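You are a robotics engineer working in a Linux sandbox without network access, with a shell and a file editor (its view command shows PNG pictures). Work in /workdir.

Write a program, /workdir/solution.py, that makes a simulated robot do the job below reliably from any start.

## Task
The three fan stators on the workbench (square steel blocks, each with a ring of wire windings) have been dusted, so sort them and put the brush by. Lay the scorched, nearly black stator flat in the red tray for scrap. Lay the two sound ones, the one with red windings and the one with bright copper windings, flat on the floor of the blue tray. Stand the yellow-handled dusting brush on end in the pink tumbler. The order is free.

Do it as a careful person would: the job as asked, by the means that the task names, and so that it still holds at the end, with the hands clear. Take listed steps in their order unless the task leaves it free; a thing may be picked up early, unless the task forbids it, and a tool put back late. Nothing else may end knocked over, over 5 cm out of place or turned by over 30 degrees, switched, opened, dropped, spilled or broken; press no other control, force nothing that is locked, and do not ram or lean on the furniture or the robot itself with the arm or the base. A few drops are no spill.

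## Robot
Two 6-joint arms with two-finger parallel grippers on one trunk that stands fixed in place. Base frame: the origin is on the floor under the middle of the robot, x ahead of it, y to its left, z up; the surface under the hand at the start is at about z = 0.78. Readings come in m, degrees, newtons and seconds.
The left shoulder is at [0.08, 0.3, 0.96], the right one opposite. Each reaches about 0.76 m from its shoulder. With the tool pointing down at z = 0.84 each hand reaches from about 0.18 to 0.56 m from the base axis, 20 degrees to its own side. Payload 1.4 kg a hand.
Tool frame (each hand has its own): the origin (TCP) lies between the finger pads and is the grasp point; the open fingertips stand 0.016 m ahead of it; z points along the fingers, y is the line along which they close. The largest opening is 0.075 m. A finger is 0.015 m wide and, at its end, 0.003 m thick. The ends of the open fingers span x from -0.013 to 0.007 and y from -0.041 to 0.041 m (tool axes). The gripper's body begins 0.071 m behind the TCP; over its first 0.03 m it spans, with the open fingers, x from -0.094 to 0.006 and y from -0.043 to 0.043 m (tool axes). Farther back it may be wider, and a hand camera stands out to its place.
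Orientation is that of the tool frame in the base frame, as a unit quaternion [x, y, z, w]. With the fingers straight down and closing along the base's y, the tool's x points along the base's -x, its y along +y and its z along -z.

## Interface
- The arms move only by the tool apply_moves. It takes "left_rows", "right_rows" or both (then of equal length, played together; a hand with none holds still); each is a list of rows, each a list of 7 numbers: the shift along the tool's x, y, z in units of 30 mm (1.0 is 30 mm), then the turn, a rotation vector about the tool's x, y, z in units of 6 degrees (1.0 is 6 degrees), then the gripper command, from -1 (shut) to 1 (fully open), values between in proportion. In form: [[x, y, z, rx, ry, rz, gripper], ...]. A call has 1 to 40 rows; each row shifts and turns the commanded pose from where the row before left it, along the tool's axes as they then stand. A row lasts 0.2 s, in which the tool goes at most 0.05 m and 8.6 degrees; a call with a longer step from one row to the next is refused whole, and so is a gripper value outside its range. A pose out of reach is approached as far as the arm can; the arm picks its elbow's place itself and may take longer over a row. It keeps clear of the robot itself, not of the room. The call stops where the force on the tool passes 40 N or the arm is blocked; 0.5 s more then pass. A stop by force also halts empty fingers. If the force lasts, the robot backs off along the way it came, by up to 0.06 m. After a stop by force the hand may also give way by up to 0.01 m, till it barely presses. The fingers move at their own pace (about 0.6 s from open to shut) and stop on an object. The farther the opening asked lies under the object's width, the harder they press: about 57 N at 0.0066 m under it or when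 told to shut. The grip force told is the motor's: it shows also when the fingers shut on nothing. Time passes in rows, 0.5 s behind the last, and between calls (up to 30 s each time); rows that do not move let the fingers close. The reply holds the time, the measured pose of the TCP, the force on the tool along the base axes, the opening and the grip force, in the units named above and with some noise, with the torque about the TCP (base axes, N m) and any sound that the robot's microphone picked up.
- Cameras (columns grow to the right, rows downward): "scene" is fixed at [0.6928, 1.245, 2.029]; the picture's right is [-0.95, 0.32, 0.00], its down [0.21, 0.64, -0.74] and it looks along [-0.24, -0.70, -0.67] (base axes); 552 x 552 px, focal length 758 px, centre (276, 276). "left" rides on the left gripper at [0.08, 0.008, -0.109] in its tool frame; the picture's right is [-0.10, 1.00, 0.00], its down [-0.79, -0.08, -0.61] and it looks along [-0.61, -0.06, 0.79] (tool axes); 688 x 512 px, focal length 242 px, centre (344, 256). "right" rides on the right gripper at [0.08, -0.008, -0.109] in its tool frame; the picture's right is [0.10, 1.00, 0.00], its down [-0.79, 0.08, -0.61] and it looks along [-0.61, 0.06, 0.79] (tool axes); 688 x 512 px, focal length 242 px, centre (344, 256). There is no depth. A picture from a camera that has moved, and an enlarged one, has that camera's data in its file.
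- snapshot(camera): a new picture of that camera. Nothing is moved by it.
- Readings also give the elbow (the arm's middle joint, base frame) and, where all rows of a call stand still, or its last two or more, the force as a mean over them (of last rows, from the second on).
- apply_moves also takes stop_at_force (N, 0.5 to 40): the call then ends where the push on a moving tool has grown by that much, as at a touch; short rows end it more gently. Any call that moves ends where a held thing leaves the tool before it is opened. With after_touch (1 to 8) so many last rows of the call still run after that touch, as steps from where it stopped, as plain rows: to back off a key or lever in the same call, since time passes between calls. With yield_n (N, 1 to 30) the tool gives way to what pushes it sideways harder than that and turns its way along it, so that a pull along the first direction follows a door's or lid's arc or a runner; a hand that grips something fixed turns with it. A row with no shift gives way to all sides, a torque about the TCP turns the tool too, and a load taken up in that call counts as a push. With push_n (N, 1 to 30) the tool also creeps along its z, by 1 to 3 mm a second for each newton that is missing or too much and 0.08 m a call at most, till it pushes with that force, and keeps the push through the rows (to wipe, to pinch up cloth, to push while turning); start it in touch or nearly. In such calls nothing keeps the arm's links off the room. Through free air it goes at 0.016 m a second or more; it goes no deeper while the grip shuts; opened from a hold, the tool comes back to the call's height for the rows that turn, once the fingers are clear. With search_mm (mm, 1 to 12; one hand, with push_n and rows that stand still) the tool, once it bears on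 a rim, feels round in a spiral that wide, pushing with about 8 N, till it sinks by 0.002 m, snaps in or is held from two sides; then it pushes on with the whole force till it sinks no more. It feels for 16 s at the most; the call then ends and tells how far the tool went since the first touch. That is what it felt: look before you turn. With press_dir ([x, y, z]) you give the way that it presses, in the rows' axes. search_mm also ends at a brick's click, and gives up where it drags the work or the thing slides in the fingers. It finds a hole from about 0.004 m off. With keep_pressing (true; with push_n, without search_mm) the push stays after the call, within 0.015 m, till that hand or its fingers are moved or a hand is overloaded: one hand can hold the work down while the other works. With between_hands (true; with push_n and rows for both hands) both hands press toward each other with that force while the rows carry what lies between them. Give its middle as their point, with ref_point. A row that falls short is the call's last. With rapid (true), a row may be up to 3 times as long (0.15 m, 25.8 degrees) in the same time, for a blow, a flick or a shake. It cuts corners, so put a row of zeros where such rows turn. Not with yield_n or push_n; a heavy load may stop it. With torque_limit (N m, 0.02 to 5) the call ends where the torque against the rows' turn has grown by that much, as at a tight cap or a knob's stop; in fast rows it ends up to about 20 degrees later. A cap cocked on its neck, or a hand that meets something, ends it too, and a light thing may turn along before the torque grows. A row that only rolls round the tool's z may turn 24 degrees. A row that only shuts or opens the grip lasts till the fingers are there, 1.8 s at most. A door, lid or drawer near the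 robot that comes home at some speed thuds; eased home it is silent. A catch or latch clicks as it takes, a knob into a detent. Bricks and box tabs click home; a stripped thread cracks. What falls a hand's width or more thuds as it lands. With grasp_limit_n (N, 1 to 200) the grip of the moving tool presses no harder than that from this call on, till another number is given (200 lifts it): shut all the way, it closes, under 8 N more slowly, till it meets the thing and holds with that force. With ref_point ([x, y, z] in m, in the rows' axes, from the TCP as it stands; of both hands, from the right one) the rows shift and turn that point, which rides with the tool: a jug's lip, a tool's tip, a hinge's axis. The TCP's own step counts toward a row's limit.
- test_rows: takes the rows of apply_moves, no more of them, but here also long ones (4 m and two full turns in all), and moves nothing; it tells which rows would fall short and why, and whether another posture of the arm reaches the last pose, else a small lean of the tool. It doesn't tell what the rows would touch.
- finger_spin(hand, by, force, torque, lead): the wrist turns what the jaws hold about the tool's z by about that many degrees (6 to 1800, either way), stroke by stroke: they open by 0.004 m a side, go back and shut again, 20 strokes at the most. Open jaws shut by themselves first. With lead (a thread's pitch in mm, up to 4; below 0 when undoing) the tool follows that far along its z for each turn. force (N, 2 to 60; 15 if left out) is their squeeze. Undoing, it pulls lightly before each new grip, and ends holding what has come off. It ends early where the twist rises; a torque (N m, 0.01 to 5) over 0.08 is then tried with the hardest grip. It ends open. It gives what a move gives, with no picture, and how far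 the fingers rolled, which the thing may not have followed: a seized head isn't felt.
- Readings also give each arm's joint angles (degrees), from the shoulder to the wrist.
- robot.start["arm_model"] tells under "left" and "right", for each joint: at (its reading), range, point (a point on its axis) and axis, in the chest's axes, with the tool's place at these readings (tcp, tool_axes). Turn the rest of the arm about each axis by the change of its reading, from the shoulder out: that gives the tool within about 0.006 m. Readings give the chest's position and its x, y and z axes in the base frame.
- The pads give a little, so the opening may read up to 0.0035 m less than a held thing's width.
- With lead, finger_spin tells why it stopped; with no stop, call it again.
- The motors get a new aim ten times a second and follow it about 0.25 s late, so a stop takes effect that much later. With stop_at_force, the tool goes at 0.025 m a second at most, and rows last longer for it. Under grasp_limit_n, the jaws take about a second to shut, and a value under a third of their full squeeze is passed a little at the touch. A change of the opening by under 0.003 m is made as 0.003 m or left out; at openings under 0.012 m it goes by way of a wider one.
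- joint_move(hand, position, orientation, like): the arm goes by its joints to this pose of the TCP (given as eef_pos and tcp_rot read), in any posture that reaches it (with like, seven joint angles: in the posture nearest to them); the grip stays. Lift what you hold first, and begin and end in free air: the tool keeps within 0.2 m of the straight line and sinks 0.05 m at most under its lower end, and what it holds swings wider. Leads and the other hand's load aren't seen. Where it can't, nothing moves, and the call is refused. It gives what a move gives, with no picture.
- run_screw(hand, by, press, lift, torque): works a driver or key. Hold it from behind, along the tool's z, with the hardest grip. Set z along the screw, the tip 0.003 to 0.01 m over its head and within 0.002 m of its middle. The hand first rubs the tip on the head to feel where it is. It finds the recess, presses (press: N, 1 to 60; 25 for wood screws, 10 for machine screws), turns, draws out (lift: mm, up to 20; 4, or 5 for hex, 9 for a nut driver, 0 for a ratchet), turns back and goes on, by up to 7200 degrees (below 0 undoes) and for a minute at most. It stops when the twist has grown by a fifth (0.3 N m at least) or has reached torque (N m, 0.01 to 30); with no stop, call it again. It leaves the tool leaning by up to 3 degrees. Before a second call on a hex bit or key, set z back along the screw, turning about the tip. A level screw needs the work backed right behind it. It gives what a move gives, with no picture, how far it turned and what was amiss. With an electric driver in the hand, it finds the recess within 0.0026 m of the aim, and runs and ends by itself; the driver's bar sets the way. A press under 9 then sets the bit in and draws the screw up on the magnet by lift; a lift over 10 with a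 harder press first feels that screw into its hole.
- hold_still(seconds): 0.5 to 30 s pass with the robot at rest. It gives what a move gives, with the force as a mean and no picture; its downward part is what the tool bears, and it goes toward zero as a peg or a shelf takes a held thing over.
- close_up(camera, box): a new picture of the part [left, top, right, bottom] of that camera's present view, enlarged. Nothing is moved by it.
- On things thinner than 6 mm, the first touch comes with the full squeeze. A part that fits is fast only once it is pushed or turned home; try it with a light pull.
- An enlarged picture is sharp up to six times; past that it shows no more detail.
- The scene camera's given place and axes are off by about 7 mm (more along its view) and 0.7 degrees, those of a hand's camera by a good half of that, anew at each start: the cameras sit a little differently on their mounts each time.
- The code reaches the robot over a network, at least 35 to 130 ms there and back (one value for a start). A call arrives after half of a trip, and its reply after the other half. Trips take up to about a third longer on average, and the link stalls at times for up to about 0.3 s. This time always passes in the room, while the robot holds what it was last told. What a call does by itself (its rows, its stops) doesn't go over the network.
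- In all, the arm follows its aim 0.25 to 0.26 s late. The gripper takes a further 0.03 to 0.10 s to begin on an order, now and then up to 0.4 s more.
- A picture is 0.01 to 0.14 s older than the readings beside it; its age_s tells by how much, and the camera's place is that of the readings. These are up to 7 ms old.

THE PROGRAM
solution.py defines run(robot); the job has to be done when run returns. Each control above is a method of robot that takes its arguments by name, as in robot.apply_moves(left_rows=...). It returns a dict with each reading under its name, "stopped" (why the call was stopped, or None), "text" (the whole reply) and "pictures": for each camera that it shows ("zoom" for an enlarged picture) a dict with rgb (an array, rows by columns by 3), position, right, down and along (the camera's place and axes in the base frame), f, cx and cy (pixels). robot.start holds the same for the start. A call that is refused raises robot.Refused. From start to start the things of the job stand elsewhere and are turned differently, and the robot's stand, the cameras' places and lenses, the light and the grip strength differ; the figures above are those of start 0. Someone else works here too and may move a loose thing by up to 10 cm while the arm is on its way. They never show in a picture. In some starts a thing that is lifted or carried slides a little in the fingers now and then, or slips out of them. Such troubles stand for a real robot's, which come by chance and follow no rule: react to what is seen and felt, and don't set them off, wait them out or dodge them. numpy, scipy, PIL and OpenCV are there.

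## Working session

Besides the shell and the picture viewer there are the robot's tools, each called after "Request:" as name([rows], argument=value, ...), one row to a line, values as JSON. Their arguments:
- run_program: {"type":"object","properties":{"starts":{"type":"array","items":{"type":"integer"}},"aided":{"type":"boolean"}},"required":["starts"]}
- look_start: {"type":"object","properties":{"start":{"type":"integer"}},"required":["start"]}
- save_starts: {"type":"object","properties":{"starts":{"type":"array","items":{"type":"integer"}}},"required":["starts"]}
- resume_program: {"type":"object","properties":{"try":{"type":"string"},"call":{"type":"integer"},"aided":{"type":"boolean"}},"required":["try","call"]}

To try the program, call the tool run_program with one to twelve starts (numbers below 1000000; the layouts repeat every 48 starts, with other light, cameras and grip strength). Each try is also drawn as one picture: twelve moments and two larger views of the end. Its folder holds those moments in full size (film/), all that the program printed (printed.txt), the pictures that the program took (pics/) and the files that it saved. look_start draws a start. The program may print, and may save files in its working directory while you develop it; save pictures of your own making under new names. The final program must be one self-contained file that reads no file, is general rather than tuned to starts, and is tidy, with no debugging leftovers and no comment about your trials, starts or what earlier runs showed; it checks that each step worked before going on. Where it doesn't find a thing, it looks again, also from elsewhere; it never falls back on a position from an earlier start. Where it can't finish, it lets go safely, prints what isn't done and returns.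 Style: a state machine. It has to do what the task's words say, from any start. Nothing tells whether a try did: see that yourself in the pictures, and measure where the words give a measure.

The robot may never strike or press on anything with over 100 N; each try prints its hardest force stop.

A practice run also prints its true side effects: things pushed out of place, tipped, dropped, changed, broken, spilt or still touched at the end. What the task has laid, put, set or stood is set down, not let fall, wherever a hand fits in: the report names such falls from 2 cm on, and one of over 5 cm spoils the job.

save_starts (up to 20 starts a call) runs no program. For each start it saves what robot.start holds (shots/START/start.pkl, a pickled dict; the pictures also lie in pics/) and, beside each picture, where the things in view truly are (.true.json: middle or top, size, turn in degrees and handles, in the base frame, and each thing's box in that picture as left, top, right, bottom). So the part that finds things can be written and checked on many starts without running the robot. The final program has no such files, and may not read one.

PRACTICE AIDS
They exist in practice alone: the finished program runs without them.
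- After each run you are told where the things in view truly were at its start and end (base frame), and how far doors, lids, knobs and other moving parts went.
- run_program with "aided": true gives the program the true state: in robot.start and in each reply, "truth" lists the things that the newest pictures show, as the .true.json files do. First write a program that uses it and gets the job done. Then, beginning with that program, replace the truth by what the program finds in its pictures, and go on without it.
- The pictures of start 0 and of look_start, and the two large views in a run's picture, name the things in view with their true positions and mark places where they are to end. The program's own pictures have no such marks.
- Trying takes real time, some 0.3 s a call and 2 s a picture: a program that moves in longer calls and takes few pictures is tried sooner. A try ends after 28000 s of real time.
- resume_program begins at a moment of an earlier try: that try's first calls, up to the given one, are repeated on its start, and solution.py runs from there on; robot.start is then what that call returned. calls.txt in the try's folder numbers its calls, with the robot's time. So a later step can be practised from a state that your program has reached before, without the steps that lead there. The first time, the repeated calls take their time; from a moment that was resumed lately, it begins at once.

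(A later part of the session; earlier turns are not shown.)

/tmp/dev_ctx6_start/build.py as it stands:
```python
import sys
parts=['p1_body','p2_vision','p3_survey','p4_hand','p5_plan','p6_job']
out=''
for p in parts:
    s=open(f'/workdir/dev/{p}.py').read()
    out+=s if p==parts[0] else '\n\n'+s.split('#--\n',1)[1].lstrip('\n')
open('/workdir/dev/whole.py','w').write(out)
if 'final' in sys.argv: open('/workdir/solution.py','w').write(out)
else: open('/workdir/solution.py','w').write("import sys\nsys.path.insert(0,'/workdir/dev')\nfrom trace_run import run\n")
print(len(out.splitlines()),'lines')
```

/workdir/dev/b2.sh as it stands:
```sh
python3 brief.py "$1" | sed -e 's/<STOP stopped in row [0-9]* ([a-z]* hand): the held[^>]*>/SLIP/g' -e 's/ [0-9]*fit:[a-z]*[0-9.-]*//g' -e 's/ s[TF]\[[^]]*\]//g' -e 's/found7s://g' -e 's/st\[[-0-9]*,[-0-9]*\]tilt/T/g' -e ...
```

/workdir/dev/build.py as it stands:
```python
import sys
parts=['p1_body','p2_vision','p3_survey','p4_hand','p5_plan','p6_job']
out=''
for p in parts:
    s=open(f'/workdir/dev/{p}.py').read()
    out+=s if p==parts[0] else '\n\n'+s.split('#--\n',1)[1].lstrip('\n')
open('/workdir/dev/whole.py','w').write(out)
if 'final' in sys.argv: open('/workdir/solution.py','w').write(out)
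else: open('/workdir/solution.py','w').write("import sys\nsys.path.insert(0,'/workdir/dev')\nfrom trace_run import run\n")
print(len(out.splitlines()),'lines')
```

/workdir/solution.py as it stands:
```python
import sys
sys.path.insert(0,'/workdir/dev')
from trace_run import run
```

```bash
cd /workdir/dev; sh b2.sh '056_start42[15]'; sh b2.sh '056_start411'; sh b2.sh '056_start392'
```

```text
== 056_start421

13 scorched l 0.5 5  to red | g621 t0/-6 REL[3,3,1]
56 copper l 5.3 50 [-14,0,25] DRAG [-26,-15] | g t-6/-34
79 copper l 4.2 45 [-16,0,4]  to blue | g621 t-1/-6 REL[-2,0,2]
116 brush l 1.9 5 [37,0,11]  | t-1/-12 g248 t1/-12 REL[0,0,1]
156 brush l 0.4 -10 [39,0,12]  to tumbler | t2/-12 g253 t-6/-18 REL[2,-1,-9]
206 red r 9.3 55 [-4,-15,19] DRAG [-32,-32] | g t-1/-23
238 red r 5.7 50 [-12,-7,20] DRAG [-104,60] | g t2/-13
269 red r 3.3 35 [-6,-10,23] DRAG [-78,45] | g t-12/-25
302 red r 3.4 30  to blue | g598 t1/-6 REL[2,-1,1]
== 056_start425

13 scorched l 0.5 0  to red | 17sightF:scorched 17REC
28 scorched l 1.3 0  to red | g62 t1/-6 REL[-2,0,1]
67 red r 2.4 45  to blue | g6 t-2/-6 REL[-3,5,0]
104 copper r 6.4 55 [-16,0,4]  to blue | g625 t21/-12 140REC 144CAR t2/-6 REL[5,4,2]
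171 brush r 2.3 25 [29,0,12]  | t3/-12 g253 185load[7,-1,5][-1,-1,-2]gap0.0253 187load[8,0,5][-1,-1,-2]gap0.0253 t2/-20 REL[10,-11,1]
209 brush l 2.8 -10 [39,0,12]  to tumbler | t1/-16 g25 t-8/-18 REL[-2,2,-8]
== 056_start411

14 scorched l 0.5 5  to red | g618 t-3/-6 REL[0,0,1]
53 red r 1.2 25  to blue | g605 t1/-6 REL[2,3,1]
103 copper r 3.8 50 [-12,-7,25] DRAG [-60,-104] | g t-7/-24
133 copper r 1.7 35  to blue | g618 t5/-12 REL[1,2,1]
177 brush r 1.2 -20 [41,0,12]  to tumbler | 183sightF:brush 183REC
193 brush r 5.4 -25 [43,0,12]  to tumbler | t4/-12 g253 t-15/-30 REL[2,-3,-9]
== 056_start392

13 scorched l 0.9 25  to red | g62 t-1/-6 REL[-5,-3,0]
53 red r 1.2 25  to blue | g602 t0/-6 REL[0,-3,2]
92 copper r 4.3 50 [-16,0,4]  to blue | g62 t1/-6 REL[1,-4,1]
134 brush r 5.2 25 [-49,0,12]  to tumbler | t1/-9 g15 t-12/-30 REL[-2,-2,-8]
```

```bash
cd /workdir/dev; python3 build.py final; cp ../solution.py final_v2.py.txt; awk 'length>110' ../solution.py; python3 -m pyflakes ../solution.py 2>&1 | head; diff final_v1.py.txt ../solution.py; grep -nE "open\(|import (os|sys)|truth|pickle" ../solution.py
```

```text
1963 lines
python3.13: No module named pyflakes
215a216,220
>     def shakiness(self):
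>         """How wide a berth it needs: the tumbler is light, and a brush on end in it is a lever."""
>         return {"tumbler": 1, "brush": 2 * (abs(self.pose.R[2, 0]) > 0.5)}.get(self.kind, 0)
> 
>     @property
365c370
<     """The least room between sets of balls and the trunk or the things; the tumbler gets a berth."""
---
>     """The least room between sets of balls and the trunk or the things; shaky ones get a berth."""
369c374
<         room = np.minimum(room, thing.distance(points) - berth * (thing.kind == "tumbler"))
---
>         room = np.minimum(room, thing.distance(points) - berth * thing.shakiness)
1280a1286
> LAST_LOOK = {"stator": 0.035, "brush": 0.025}
1422a1429,1433
>     def poking_table(self, arm, site, grips):
>         """The same for fingers that come down open, for the camera's sake, and shut after the last look."""
>         over = replace(site, poses=site.poses.shifted(LAST_LOOK["stator"] * UP))
>         return np.maximum(self.table(arm, over, grips), self.table(arm, site, grips, 0.0))
> 
1463c1474
<             first, last = self.table(hand.arm, start, hooks, 0.0), self.table(hand.arm, ends, hooks, 0.0)
---
>             first, last = self.poking_table(hand.arm, start, hooks), self.table(hand.arm, ends, hooks, 0.0)
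1483c1494
<             costs = self.table(hand.arm, stroke, pokes, 0.0).max(axis=0) + np.abs(axes[..., 0] @ way)
---
>             costs = self.poking_table(hand.arm, stroke, pokes).max(axis=0) + np.abs(axes[..., 0] @ way)
1653a1665,1671
>     def brush_delay(self, open_names):
>         """What speaks against taking the brush now: once it stands, it is in the way of stators near it."""
>         places = [self.things[name].pose.p for name in open_names if name in STATORS]
>         if not places or "tumbler" not in self.things:
>             return 0.0
>         return 1.5 + 10 * ramp(self.things["tumbler"].distance(np.array(places)).min(), 0.2, 0.14)
> 
1659a1678,1681
>         delay = self.brush_delay(open_names)
> 
>         def cost(move):
>             return move.cost + delay * (move.name == "brush")
1661d1682
<         options = []
1666c1687
<             if all(move.cost > GOOD_ENOUGH for move in options):
---
>             if all(cost(move) > GOOD_ENOUGH for move in options):
1676c1697
<         self.move = min(options, key=lambda move: move.cost + 1.5 * (move.name == "brush"))
---
>         self.move = min(options, key=cost)
1691c1712
<         near = 0.035 if thing.kind == "stator" else 0.025
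---
>         near = LAST_LOOK[thing.kind]
```

Request:
run_program(starts=[5036,5037,5038,5039,5040,5041,5042,5043,5044,5045,5046,5047])

```text
start 5036: the program ran to its end; ended at 252 s after 226 calls; force stops 0; side effects: none; picture: runs/057_start5036/film.png
truly, at the start (base frame, m): scorched fan stator middle [0.433, 0.161, 0.802], turned 15.0 degrees; red tray top [0.403, 0.341, 0.783], turned -18.0 degrees; red fan stator middle [0.626, -0.16, 0.799], turned -152.0 degrees; blue tray top [0.458, -0.343, 0.783], turned -121.0 degrees; copper fan stator middle [0.633, 0.019, 0.804], turned 114.0 degrees; yellow dusting brush middle [0.396, -0.057, 0.785], turned 63.0 degrees; pink tumbler middle [0.533, 0.062, 0.829], turned -154.0 degrees; red tray middle [0.403, 0.341, 0.805], turned -18.0 degrees; blue tray middle [0.458, -0.343, 0.794], turned -121.0 degrees; stator bolt middle [0.567, 0.35, 0.783], turned -130.0 degrees; fan rotor middle [0.617, 0.251, 0.796], turned -70.0 degrees; fan regulator board middle [0.63, -0.375, 0.788], turned -86.0 degrees; stator bolt middle [0.635, 0.383, 0.783], turned -60.0 degrees; fan capacitor middle [0.6, 0.54, 0.787], turned -30.0 degrees; hank of copper wire middle [0.765, -0.145, 0.786], turned -80.0 degrees; hank of burnt wire middle [0.795, -0.225, 0.786], turned -80.0 degrees
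truly, at the end (base frame, m): scorched fan stator middle [0.405, 0.347, 0.805], turned 72.0 degrees; red tray top [0.403, 0.341, 0.783], turned -18.0 degrees; red fan stator middle [0.436, -0.381, 0.802], turned -116.0 degrees; copper fan stator middle [0.48, -0.309, 0.806], turned 150.0 degrees; yellow dusting brush middle [0.541, 0.074, 0.858], turned 57.0 degrees; pink tumbler middle [0.536, 0.064, 0.829], turned -154.0 degrees; red tray middle [0.403, 0.341, 0.805], turned -18.0 degrees; blue tray middle [0.458, -0.343, 0.794], turned -121.0 degrees
truly, parts that move: test key slides from 0 (shut) to 2 (open) mm: -0 at the start, -0 to -0 on the way, -0 at the end; tester power key slides from 0 (shut) to 2 (open) mm: -0 at the start, -0 to -0 on the way, -0 at the end; bench scale tare button slides from 0 (shut) to 2 (open) mm: -0 at the start, -0 to -0 on the way, -0 at the end
All done.

start 5037: the program ran to its end; ended at 276 s after 241 calls; force stops 0; side effects: none; picture: runs/057_start5037/film.png
truly, at the start (base frame, m): scorched fan stator middle [0.325, 0.069, 0.802], turned -93.0 degrees; red tray top [0.48, 0.228, 0.783], turned 12.0 degrees; red fan stator middle [0.601, -0.207, 0.799], turned -36.0 degrees; blue tray top [0.457, -0.354, 0.783], turned -93.0 degrees; copper fan stator middle [0.568, -0.018, 0.804], turned -180.0 degrees; yellow dusting brush middle [0.382, -0.046, 0.785], turned -158.0 degrees; pink tumbler middle [0.538, 0.077, 0.829], turned 67.0 degrees; blue tray middle [0.457, -0.354, 0.794], turned -93.0 degrees; red tray middle [0.48, 0.228, 0.805], turned 12.0 degrees; stator bolt middle [0.567, 0.35, 0.783], turned -130.0 degrees; fan rotor middle [0.617, 0.251, 0.796], turned -70.0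 degrees; fan regulator board middle [0.63, -0.375, 0.788], turned -86.0 degrees; stator bolt middle [0.635, 0.383, 0.783], turned -60.0 degrees; fan capacitor middle [0.6, 0.54, 0.787], turned -30.0 degrees; hank of copper wire middle [0.765, -0.145, 0.786], turned -80.0 degrees; hank of burnt wire middle [0.795, -0.225, 0.786], turned -80.0 degrees
truly, at the end (base frame, m): scorched fan stator middle [0.476, 0.228, 0.805], turned -79.0 degrees; red tray top [0.48, 0.228, 0.783], turned 12.0 degrees; red fan stator middle [0.452, -0.389, 0.802], turned -93.0 degrees; blue tray top [0.457, -0.354, 0.783], turned -93.0 degrees; copper fan stator middle [0.463, -0.305, 0.806], turned 85.0 degrees; yellow dusting brush middle [0.521, 0.074, 0.862], turned -169.0 degrees; pink tumbler middle [0.54, 0.076, 0.829], turned 67.0 degrees; blue tray middle [0.457, -0.354, 0.794], turned -93.0 degrees
truly, parts that move: test key slides from 0 (shut) to 2 (open) mm: -0 at the start, -0 to -0 on the way, -0 at the end; bench scale tare button slides from 0 (shut) to 2 (open) mm: -0 at the start, -0 to -0 on the way, -0 at the end; tester power key slides from 0 (shut) to 2 (open) mm: -0 at the start, -0 to -0 on the way, -0 at the end
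Stopped in CARRY: Stopped('stopped in row 1 (right hand): the held thing left the tool; the commanded pose is now the measured one')
All done.

start 5038: the program ran to its end; ended at 299 s after 258 calls; force stops 0; side effects: none; picture: runs/057_start5038/film.png
truly, at the start (base frame, m): scorched fan stator middle [0.385, 0.133, 0.802], turned 178.0 degrees; red tray top [0.448, 0.33, 0.783], turned 141.0 degrees; red fan stator middle [0.558, -0.118, 0.799], turned -149.0 degrees; blue tray top [0.478, -0.31, 0.783], turned -81.0 degrees; copper fan stator middle [0.639, 0.073, 0.804], turned 179.0 degrees; yellow dusting brush middle [0.455, -0.003, 0.785], turned -69.0 degrees; pink tumbler middle [0.507, 0.138, 0.829], turned -54.0 degrees; red tray middle [0.448, 0.33, 0.805], turned 141.0 degrees; blue tray middle [0.478, -0.31, 0.794], turned -81.0 degrees; stator bolt middle [0.617, 0.4, 0.783], turned -130.0 degrees; fan rotor middle [0.667, 0.301, 0.796], turned -70.0 degrees; fan regulator board middle [0.68, -0.325, 0.788], turned -86.0 degrees; fan capacitor middle [0.65, 0.59, 0.787], turned -30.0 degrees; lead of the bench iron middle [0.825, -0.399, 0.786]
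truly, at the end (base frame, m): scorched fan stator middle [0.447, 0.331, 0.805], turned -173.0 degrees; red tray top [0.448, 0.33, 0.783], turned 141.0 degrees; red fan stator middle [0.473, -0.274, 0.802], turned -82.0 degrees; copper fan stator middle [0.478, -0.354, 0.806], turned 99.0 degrees; yellow dusting brush middle [0.492, 0.132, 0.862], turned -150.0 degrees; pink tumbler middle [0.508, 0.139, 0.829], turned -53.0 degrees; red tray middle [0.448, 0.33, 0.805], turned 141.0 degrees
truly, parts that move: test key slides from 0 (shut) to 2 (open) mm: -0 at the start, -0 to -0 on the way, -0 at the end; tester power key slides from 0 (shut) to 2 (open) mm: -0 at the start, -0 to -0 on the way, -0 at the end; bench scale tare button slides from 0 (shut) to 2 (open) mm: -0 at the start, -0 to -0 on the way, -0 at the end
Stopped in LIFT: Stopped('stopped in row 8 (right hand): the held thing left the tool; the commanded pose is now the measured one')
All done.

start 5039: the program ran to its end; ended at 214 s after 190 calls; force stops 0; side effects: none; picture: runs/057_start5039/film.png
truly, at the start (base frame, m): scorched fan stator middle [0.342, 0.044, 0.802], turned 1.0 degrees; red tray top [0.441, 0.261, 0.783], turned 48.0 degrees; red fan stator middle [0.599, -0.134, 0.799], turned 116.0 degrees; blue tray top [0.464, -0.309, 0.783], turned 15.0 degrees; copper fan stator middle [0.534, -0.046, 0.804], turned -98.0 degrees; yellow dusting brush middle [0.363, -0.06, 0.785], turned 7.0 degrees; pink tumbler middle [0.59, 0.102, 0.829], turned 23.0 degrees; red tray middle [0.441, 0.261, 0.805], turned 48.0 degrees; blue tray middle [0.464, -0.309, 0.794], turned 15.0 degrees; stator bolt middle [0.567, 0.35, 0.783], turned -130.0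 degrees; fan rotor middle [0.617, 0.251, 0.796], turned -70.0 degrees; fan regulator board middle [0.63, -0.375, 0.788], turned -86.0 degrees; stator bolt middle [0.635, 0.383, 0.783], turned -60.0 degrees; stator bolt middle [0.613, 0.447, 0.783], turned 20.0 degrees; stator bolt middle [0.649, 0.475, 0.783], turned -15.0 degrees; fan capacitor middle [0.6, 0.54, 0.787], turned -30.0 degrees
truly, at the end (base frame, m): scorched fan stator middle [0.444, 0.262, 0.805], turned 48.0 degrees; red tray top [0.441, 0.261, 0.783], turned 48.0 degrees; red fan stator middle [0.425, -0.321, 0.802], turned 105.0 degrees; blue tray top [0.464, -0.309, 0.783], turned 15.0 degrees; copper fan stator middle [0.504, -0.299, 0.806], turned -74.0 degrees; yellow dusting brush middle [0.578, 0.114, 0.863], turned 140.0 degrees; pink tumbler middle [0.59, 0.102, 0.829], turned 23.0 degrees
truly, parts that move: test key slides from 0 (shut) to 2 (open) mm: -0 at the start, -0 to -0 on the way, -0 at the end; tester power key slides from 0 (shut) to 2 (open) mm: -0 at the start, -0 to -0 on the way, -0 at the end; bench scale tare button slides from 0 (shut) to 2 (open) mm: -0 at the start, -0 to -0 on the way, -0 at the end
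All done.

start 5040: the program ran to its end; ended at 197 s after 188 calls; force stops 0; side effects: none; picture: runs/057_start5040/film.png
truly, at the start (base frame, m): scorched fan stator middle [0.282, 0.1, 0.802], turned 95.0 degrees; red tray top [0.392, 0.32, 0.783], turned -19.0 degrees; red fan stator middle [0.474, -0.136, 0.799], turned 117.0 degrees; blue tray top [0.333, -0.278, 0.783], turned -178.0 degrees; copper fan stator middle [0.516, -0.028, 0.804], turned -141.0 degrees; yellow dusting brush middle [0.388, -0.1, 0.785], turned -86.0 degrees; pink tumbler middle [0.496, 0.123, 0.829], turned -73.0 degrees; red tray middle [0.392, 0.32, 0.805], turned -19.0 degrees; blue tray middle [0.333, -0.278, 0.794], turned -178.0 degrees; stator bolt middle [0.517, 0.35, 0.783], turned -130.0 degrees; fan rotor middle [0.567, 0.251, 0.796], turned -70.0 degrees; fan regulator board middle [0.58, -0.375, 0.788], turned -86.0 degrees; fan capacitor middle [0.55, 0.54, 0.787], turned -30.0 degrees; hank of copper wire middle [0.715, -0.145, 0.786], turned -80.0 degrees; hank of burnt wire middle [0.745, -0.225, 0.786], turned -80.0 degrees; lead of the bench iron middle [0.725, -0.449, 0.786]
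truly, at the end (base frame, m): scorched fan stator middle [0.398, 0.324, 0.805], turned 161.0 degrees; red tray top [0.392, 0.32, 0.783], turned -20.0 degrees; red fan stator middle [0.38, -0.28, 0.802], turned -178.0 degrees; blue tray top [0.333, -0.278, 0.783], turned -178.0 degrees; copper fan stator middle [0.294, -0.276, 0.806], turned -179.0 degrees; yellow dusting brush middle [0.48, 0.119, 0.862], turned -164.0 degrees; pink tumbler middle [0.496, 0.123, 0.829], turned -73.0 degrees; red tray middle [0.392, 0.32, 0.805], turned -20.0 degrees; blue tray middle [0.333, -0.278, 0.794], turned -178.0 degrees
truly, parts that move: bench scale tare button slides from 0 (shut) to 2 (open) mm: -0 at the start, -0 to -0 on the way, -0 at the end; test key slides from 0 (shut) to 2 (open) mm: -0 at the start, -0 to -0 on the way, -0 at the end; tester power key slides from 0 (shut) to 2 (open) mm: -0 at the start, -0 to -0 on the way, -0 at the end
All done.

start 5041: the program ran to its end; ended at 212 s after 178 calls; force stops 0; side effects: none; picture: runs/057_start5041/film.png
truly, at the start (base frame, m): scorched fan stator middle [0.337, 0.067, 0.802], turned -135.0 degrees; red tray top [0.388, 0.266, 0.783], turned -66.0 degrees; red fan stator middle [0.541, -0.166, 0.799], turned -50.0 degrees; blue tray top [0.348, -0.242, 0.783], turned 100.0 degrees; copper fan stator middle [0.572, 0.017, 0.804], turned 103.0 degrees; yellow dusting brush middle [0.328, -0.06, 0.785], turned 0.0 degrees; pink tumbler middle [0.553, 0.134, 0.829], turned 103.0 degrees; red tray middle [0.388, 0.266, 0.805], turned -66.0 degrees; blue tray middle [0.348, -0.242, 0.794], turned 100.0 degrees; stator bolt middle [0.517, 0.35, 0.783], turned -130.0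 degrees; fan rotor middle [0.567, 0.251, 0.796], turned -70.0 degrees; fan regulator board middle [0.58, -0.375, 0.788], turned -86.0 degrees; fan capacitor middle [0.55, 0.54, 0.787], turned -30.0 degrees; hank of copper wire middle [0.715, -0.145, 0.786], turned -80.0 degrees; hank of burnt wire middle [0.745, -0.225, 0.786], turned -80.0 degrees; lead of the bench iron middle [0.725, -0.449, 0.786]
truly, at the end (base frame, m): scorched fan stator middle [0.392, 0.268, 0.805], turned -157.0 degrees; red tray top [0.388, 0.266, 0.783], turned -66.0 degrees; red fan stator middle [0.342, -0.206, 0.802], turned 12.0 degrees; copper fan stator middle [0.354, -0.283, 0.806], turned 12.0 degrees; yellow dusting brush middle [0.541, 0.121, 0.862], turned -138.0 degrees; pink tumbler middle [0.553, 0.134, 0.829], turned 103.0 degrees; blue tray middle [0.348, -0.242, 0.794], turned 100.0 degrees; red tray middle [0.388, 0.266, 0.805], turned -66.0 degrees
truly, parts that move: bench scale tare button slides from 0 (shut) to 2 (open) mm: -0 at the start, -0 to -0 on the way, -0 at the end; test key slides from 0 (shut) to 2 (open) mm: -0 at the start, -0 to -0 on the way, -0 at the end; tester power key slides from 0 (shut) to 2 (open) mm: -0 at the start, -0 to -0 on the way, -0 at the end; bottom right small parts cabinet drawer slides from 0 (shut) to 125 (open) mm: 0 at the start, 0 to 0 on the way, 0 at the end
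All done.

start 5042: the program ran to its end; ended at 199 s after 181 calls; force stops 0; side effects: none; picture: runs/057_start5042/film.png
truly, at the start (base frame, m): scorched fan stator middle [0.348, -0.047, 0.802], turned -64.0 degrees; red tray top [0.387, 0.26, 0.783], turned 34.0 degrees; red fan stator middle [0.627, -0.253, 0.799], turned 136.0 degrees; blue tray top [0.385, -0.352, 0.783], turned 170.0 degrees; copper fan stator middle [0.614, -0.136, 0.804], turned 113.0 degrees; yellow dusting brush middle [0.386, -0.167, 0.785], turned 10.0 degrees; pink tumbler middle [0.491, -0.035, 0.829], turned -114.0 degrees; red tray middle [0.387, 0.26, 0.805], turned 34.0 degrees; blue tray middle [0.385, -0.352, 0.794], turned 170.0 degrees; stator bolt middle [0.567, 0.3, 0.783], turned -130.0 degrees; fan rotor middle [0.617, 0.201, 0.796], turned -70.0 degrees; stator bolt middle [0.635, 0.333, 0.783], turned -60.0 degrees; fan regulator board middle [0.63, -0.425, 0.788], turned -86.0 degrees; hank of copper wire middle [0.765, -0.195, 0.786], turned -80.0 degrees; hank of burnt wire middle [0.795, -0.275, 0.786], turned -80.0 degrees; lead of the bench iron middle [0.775, -0.499, 0.786]
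truly, at the end (base frame, m): scorched fan stator middle [0.389, 0.256, 0.805], turned 34.0 degrees; red tray top [0.387, 0.26, 0.783], turned 34.0 degrees; red fan stator middle [0.425, -0.359, 0.802], turned 82.0 degrees; blue tray top [0.385, -0.352, 0.783], turned 170.0 degrees; copper fan stator middle [0.347, -0.344, 0.806], turned 80.0 degrees; yellow dusting brush middle [0.48, -0.047, 0.863], turned -148.0 degrees; pink tumbler middle [0.491, -0.035, 0.829], turned -114.0 degrees; blue tray middle [0.385, -0.352, 0.794], turned 170.0 degrees; red tray middle [0.387, 0.26, 0.805], turned 34.0 degrees
truly, parts that move: station power key slides from 0 (shut) to 2 (open) mm: -0 at the start, -0 to -0 on the way, -0 at the end; bench scale tare button slides from 0 (shut) to 2 (open) mm: -0 at the start, -0 to -0 on the way, -0 at the end; test key slides from 0 (shut) to 2 (open) mm: -0 at the start, -0 to -0 on the way, -0 at the end; tester power key slides from 0 (shut) to 2 (open) mm: -0 at the start, -0 to -0 on the way, -0 at the end
All done.

start 5043: the program ran to its end; ended at 202 s after 183 calls; force stops 0; side effects: none; picture: runs/057_start5043/film.png
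truly, at the start (base frame, m): scorched fan stator middle [0.417, 0.078, 0.802], turned 105.0 degrees; red tray top [0.484, 0.355, 0.783], turned -98.0 degrees; red fan stator middle [0.604, -0.202, 0.799], turned 144.0 degrees; blue tray top [0.417, -0.231, 0.783], turned -84.0 degrees; copper fan stator middle [0.571, -0.098, 0.804], turned -13.0 degrees; yellow dusting brush middle [0.495, 0.032, 0.785], turned -84.0 degrees; pink tumbler middle [0.603, 0.046, 0.829], turned 11.0 degrees; blue tray middle [0.417, -0.231, 0.794], turned -84.0 degrees; red tray middle [0.484, 0.355, 0.805], turned -98.0 degrees; stator bolt middle [0.617, 0.35, 0.783], turned -130.0 degrees; fan rotor middle [0.667, 0.251, 0.796], turned -70.0 degrees; fan regulator board middle [0.68, -0.375, 0.788], turned -86.0 degrees; stator bolt middle [0.685, 0.383, 0.783], turned -60.0 degrees
truly, at the end (base frame, m): scorched fan stator middle [0.489, 0.355, 0.805], turned 171.0 degrees; red tray top [0.484, 0.355, 0.783], turned -98.0 degrees; red fan stator middle [0.413, -0.199, 0.802], turned -173.0 degrees; copper fan stator middle [0.422, -0.264, 0.806], turned -82.0 degrees; yellow dusting brush middle [0.593, 0.04, 0.858], turned -146.0 degrees; pink tumbler middle [0.603, 0.046, 0.829], turned 10.0 degrees
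truly, parts that move: bench scale tare button slides from 0 (shut) to 2 (open) mm: -0 at the start, -0 to -0 on the way, -0 at the end; test key slides from 0 (shut) to 2 (open) mm: -0 at the start, -0 to -0 on the way, -0 at the end; tester power key slides from 0 (shut) to 2 (open) mm: -0 at the start, -0 to -0 on the way, -0 at the end
All done.

start 5044: the program ran to its end; ended at 209 s after 175 calls; force stops 0; side effects: none; picture: runs/057_start5044/film.png
truly, at the start (base frame, m): scorched fan stator middle [0.414, 0.036, 0.802], turned -1.0 degrees; red tray top [0.428, 0.27, 0.783], turned 84.0 degrees; red fan stator middle [0.572, -0.128, 0.799], turned -97.0 degrees; blue tray top [0.413, -0.413, 0.783], turned 90.0 degrees; copper fan stator middle [0.55, -0.001, 0.804], turned 92.0 degrees; yellow dusting brush middle [0.412, -0.11, 0.785], turned 73.0 degrees; pink tumbler middle [0.623, 0.089, 0.829], turned 71.0 degrees; red tray middle [0.428, 0.27, 0.805], turned 84.0 degrees; blue tray middle [0.413, -0.413, 0.794], turned 90.0 degrees; stator bolt middle [0.617, 0.3, 0.783], turned -130.0 degrees; fan rotor middle [0.667, 0.201, 0.796], turned -70.0 degrees; stator bolt middle [0.663, 0.397, 0.783], turned 20.0 degrees; stator bolt middle [0.685, 0.333, 0.783], turned -60.0 degrees; fan regulator board middle [0.68, -0.425, 0.788], turned -86.0 degrees; fan capacitor middle [0.65, 0.49, 0.787], turned -30.0 degrees; hank of copper wire middle [0.815, -0.195, 0.786], turned -80.0 degrees
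truly, at the end (base frame, m): scorched fan stator middle [0.427, 0.264, 0.805], turned -7.0 degrees; red tray top [0.428, 0.27, 0.783], turned 84.0 degrees; red fan stator middle [0.41, -0.445, 0.802], turned -180.0 degrees; blue tray top [0.413, -0.413, 0.783], turned 90.0 degrees; copper fan stator middle [0.411, -0.361, 0.806], turned 0.0 degrees; yellow dusting brush middle [0.617, 0.082, 0.858], turned -157.0 degrees; pink tumbler middle [0.625, 0.091, 0.829], turned 71.0 degrees; blue tray middle [0.413, -0.413, 0.794], turned 90.0 degrees
truly, parts that move: test key slides from 0 (shut) to 2 (open) mm: -0 at the start, -0 to -0 on the way, -0 at the end; tester power key slides from 0 (shut) to 2 (open) mm: -0 at the start, -0 to -0 on the way, -0 at the end
All done.

start 5045: the program ran to its end; ended at 204 s after 184 calls; force stops 0; side effects: none; picture: runs/057_start5045/film.png
truly, at the start (base frame, m): scorched fan stator middle [0.42, 0.135, 0.802], turned -135.0 degrees; red tray top [0.416, 0.296, 0.783], turned -134.0 degrees; red fan stator middle [0.528, -0.094, 0.799], turned -56.0 degrees; blue tray top [0.425, -0.325, 0.783], turned -178.0 degrees; copper fan stator middle [0.627, -0.07, 0.804], turned 34.0 degrees; yellow dusting brush middle [0.402, -0.043, 0.785], turned 43.0 degrees; pink tumbler middle [0.632, 0.109, 0.829], turned -18.0 degrees; red tray middle [0.416, 0.296, 0.805], turned -134.0 degrees; blue tray middle [0.425, -0.325, 0.794], turned -178.0 degrees; stator bolt middle [0.567, 0.35, 0.783], turned -130.0 degrees; fan rotor middle [0.617, 0.251, 0.796], turned -70.0 degrees; fan regulator board middle [0.63, -0.375, 0.788], turned -86.0 degrees; stator bolt middle [0.635, 0.383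, 0.783], turned -60.0 degrees; fan capacitor middle [0.6, 0.54, 0.787], turned -30.0 degrees; hank of copper wire middle [0.765, -0.145, 0.786], turned -80.0 degrees; hank of burnt wire middle [0.795, -0.225, 0.786], turned -80.0 degrees
truly, at the end (base frame, m): scorched fan stator middle [0.415, 0.295, 0.805], turned -135.0 degrees; red tray top [0.416, 0.296, 0.783], turned -134.0 degrees; red fan stator middle [0.467, -0.323, 0.802], turned -87.0 degrees; blue tray top [0.425, -0.325, 0.783], turned -178.0 degrees; copper fan stator middle [0.389, -0.321, 0.806], turned 4.0 degrees; yellow dusting brush middle [0.651, 0.12, 0.862], turned 30.0 degrees; pink tumbler middle [0.635, 0.111, 0.829], turned -18.0 degrees; blue tray middle [0.425, -0.325, 0.794], turned -178.0 degrees; red tray middle [0.416, 0.296, 0.805], turned -134.0 degrees
truly, parts that move: test key slides from 0 (shut) to 2 (open) mm: -0 at the start, -0 to -0 on the way, -0 at the end; tester power key slides from 0 (shut) to 2 (open) mm: -0 at the start, -0 to -0 on the way, -0 at the end; bench scale tare button slides from 0 (shut) to 2 (open) mm: -0 at the start, -0 to -0 on the way, -0 at the end; bottom right small parts cabinet drawer slides from 0 (shut) to 125 (open) mm: 0 at the start, 0 to 0 on the way, 0 at the end; third right small parts cabinet drawer slides from 0 (shut) to 125 (open) mm: 0 at the start, 0 to 0 on the way, 0 at the end
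All done.

start 5046: the program ran to its end; ended at 273 s after 227 calls; force stops 0; side effects: none; picture: runs/057_start5046/film.png
truly, at the start (base frame, m): scorched fan stator middle [0.347, 0.056, 0.802], turned 91.0 degrees; red tray top [0.489, 0.176, 0.783], turned -4.0 degrees; red fan stator middle [0.578, -0.245, 0.799], turned -44.0 degrees; blue tray top [0.395, -0.262, 0.783], turned 59.0 degrees; copper fan stator middle [0.592, -0.075, 0.804], turned 35.0 degrees; yellow dusting brush middle [0.378, -0.11, 0.785], turned 0.0 degrees; pink tumbler middle [0.452, 0.026, 0.829], turned 125.0 degrees; blue tray middle [0.395, -0.262, 0.794], turned 59.0 degrees; red tray middle [0.489, 0.176, 0.805], turned -4.0 degrees; stator bolt middle [0.567, 0.3, 0.783], turned -130.0 degrees; fan rotor middle [0.617, 0.201, 0.796], turned -70.0 degrees; stator bolt middle [0.635, 0.333, 0.783], turned -60.0 degrees; fan regulator board middle [0.63, -0.425, 0.788], turned -86.0 degrees; fan capacitor middle [0.6, 0.49, 0.787], turned -30.0 degrees; hank of copper wire middle [0.765, -0.195, 0.786], turned -80.0 degrees; hank of burnt wire middle [0.795, -0.275, 0.786], turned -80.0 degrees
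truly, at the end (base frame, m): scorched fan stator middle [0.492, 0.176, 0.805], turned 85.0 degrees; red tray top [0.489, 0.176, 0.783], turned -4.0 degrees; red fan stator middle [0.41, -0.227, 0.802], turned -30.0 degrees; blue tray top [0.395, -0.262, 0.783], turned 59.0 degrees; copper fan stator middle [0.365, -0.295, 0.806], turned 61.0 degrees; yellow dusting brush middle [0.443, 0.018, 0.858], turned -141.0 degrees; pink tumbler middle [0.452, 0.026, 0.829], turned 125.0 degrees; blue tray middle [0.395, -0.262, 0.794], turned 59.0 degrees
truly, parts that move: station power key slides from 0 (shut) to 2 (open) mm: -0 at the start, -0 to -0 on the way, -0 at the end; bench scale tare button slides from 0 (shut) to 2 (open) mm: -0 at the start, -0 to -0 on the way, -0 at the end; test key slides from 0 (shut) to 2 (open) mm: -0 at the start, -0 to -0 on the way, -0 at the end; tester power key slides from 0 (shut) to 2 (open) mm: -0 at the start, -0 to -0 on the way, -0 at the end
Stopped in LIFT: Stopped('stopped in row 8 (left hand): the held thing left the tool; the commanded pose is now the measured one')
Stopped in CARRY: Stopped('stopped in row 9 (right hand): the held thing left the tool; the commanded pose is now the measured one')
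All done.

start 5047: the program ran to its end; ended at 221 s after 203 calls; force stops 0; side effects: none; picture: runs/057_start5047/film.png
truly, at the start (base frame, m): scorched fan stator middle [0.282, 0.05, 0.802], turned 61.0 degrees; red tray top [0.335, 0.235, 0.783], turned -46.0 degrees; red fan stator middle [0.557, -0.204, 0.799], turned 15.0 degrees; blue tray top [0.357, -0.198, 0.783], turned 17.0 degrees; copper fan stator middle [0.534, -0.093, 0.804], turned -111.0 degrees; yellow dusting brush middle [0.344, -0.025, 0.785], turned 178.0 degrees; pink tumbler middle [0.527, 0.038, 0.829], turned 18.0 degrees; red tray middle [0.335, 0.235, 0.805], turned -46.0 degrees; blue tray middle [0.357, -0.198, 0.794], turned 17.0 degrees; stator bolt middle [0.517, 0.35, 0.783], turned -130.0 degrees; fan rotor middle [0.567, 0.251, 0.796], turned -70.0 degrees; fan regulator board middle [0.58, -0.375, 0.788], turned -86.0 degrees; stator bolt middle [0.585, 0.383, 0.783], turned -60.0 degrees; stator bolt middle [0.563, 0.447, 0.783], turned 20.0 degrees; stator bolt middle [0.599, 0.475, 0.783], turned -15.0 degrees; fan capacitor middle [0.55, 0.54, 0.787], turned -30.0 degrees
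truly, at the end (base frame, m): scorched fan stator middle [0.334, 0.238, 0.805], turned 133.0 degrees; red tray top [0.335, 0.235, 0.783], turned -46.0 degrees; red fan stator middle [0.392, -0.186, 0.802], turned 18.0 degrees; blue tray top [0.357, -0.198, 0.783], turned 17.0 degrees; copper fan stator middle [0.318, -0.209, 0.806], turned -57.0 degrees; yellow dusting brush middle [0.514, 0.029, 0.863], turned -156.0 degrees; pink tumbler middle [0.527, 0.038, 0.829], turned 18.0 degrees; red tray middle [0.335, 0.235, 0.805], turned -46.0 degrees
truly, parts that move: bench scale tare button slides from 0 (shut) to 2 (open) mm: -0 at the start, -0 to -0 on the way, -0 at the end; test key slides from 0 (shut) to 2 (open) mm: -0 at the start, -0 to -0 on the way, -0 at the end; tester power key slides from 0 (shut) to 2 (open) mm: -0 at the start, -0 to -0 on the way, -0 at the end; station power key slides from 0 (shut) to 2 (open) mm: -0 at the start, -0 to -0 on the way, -0 at the end
All done.
```

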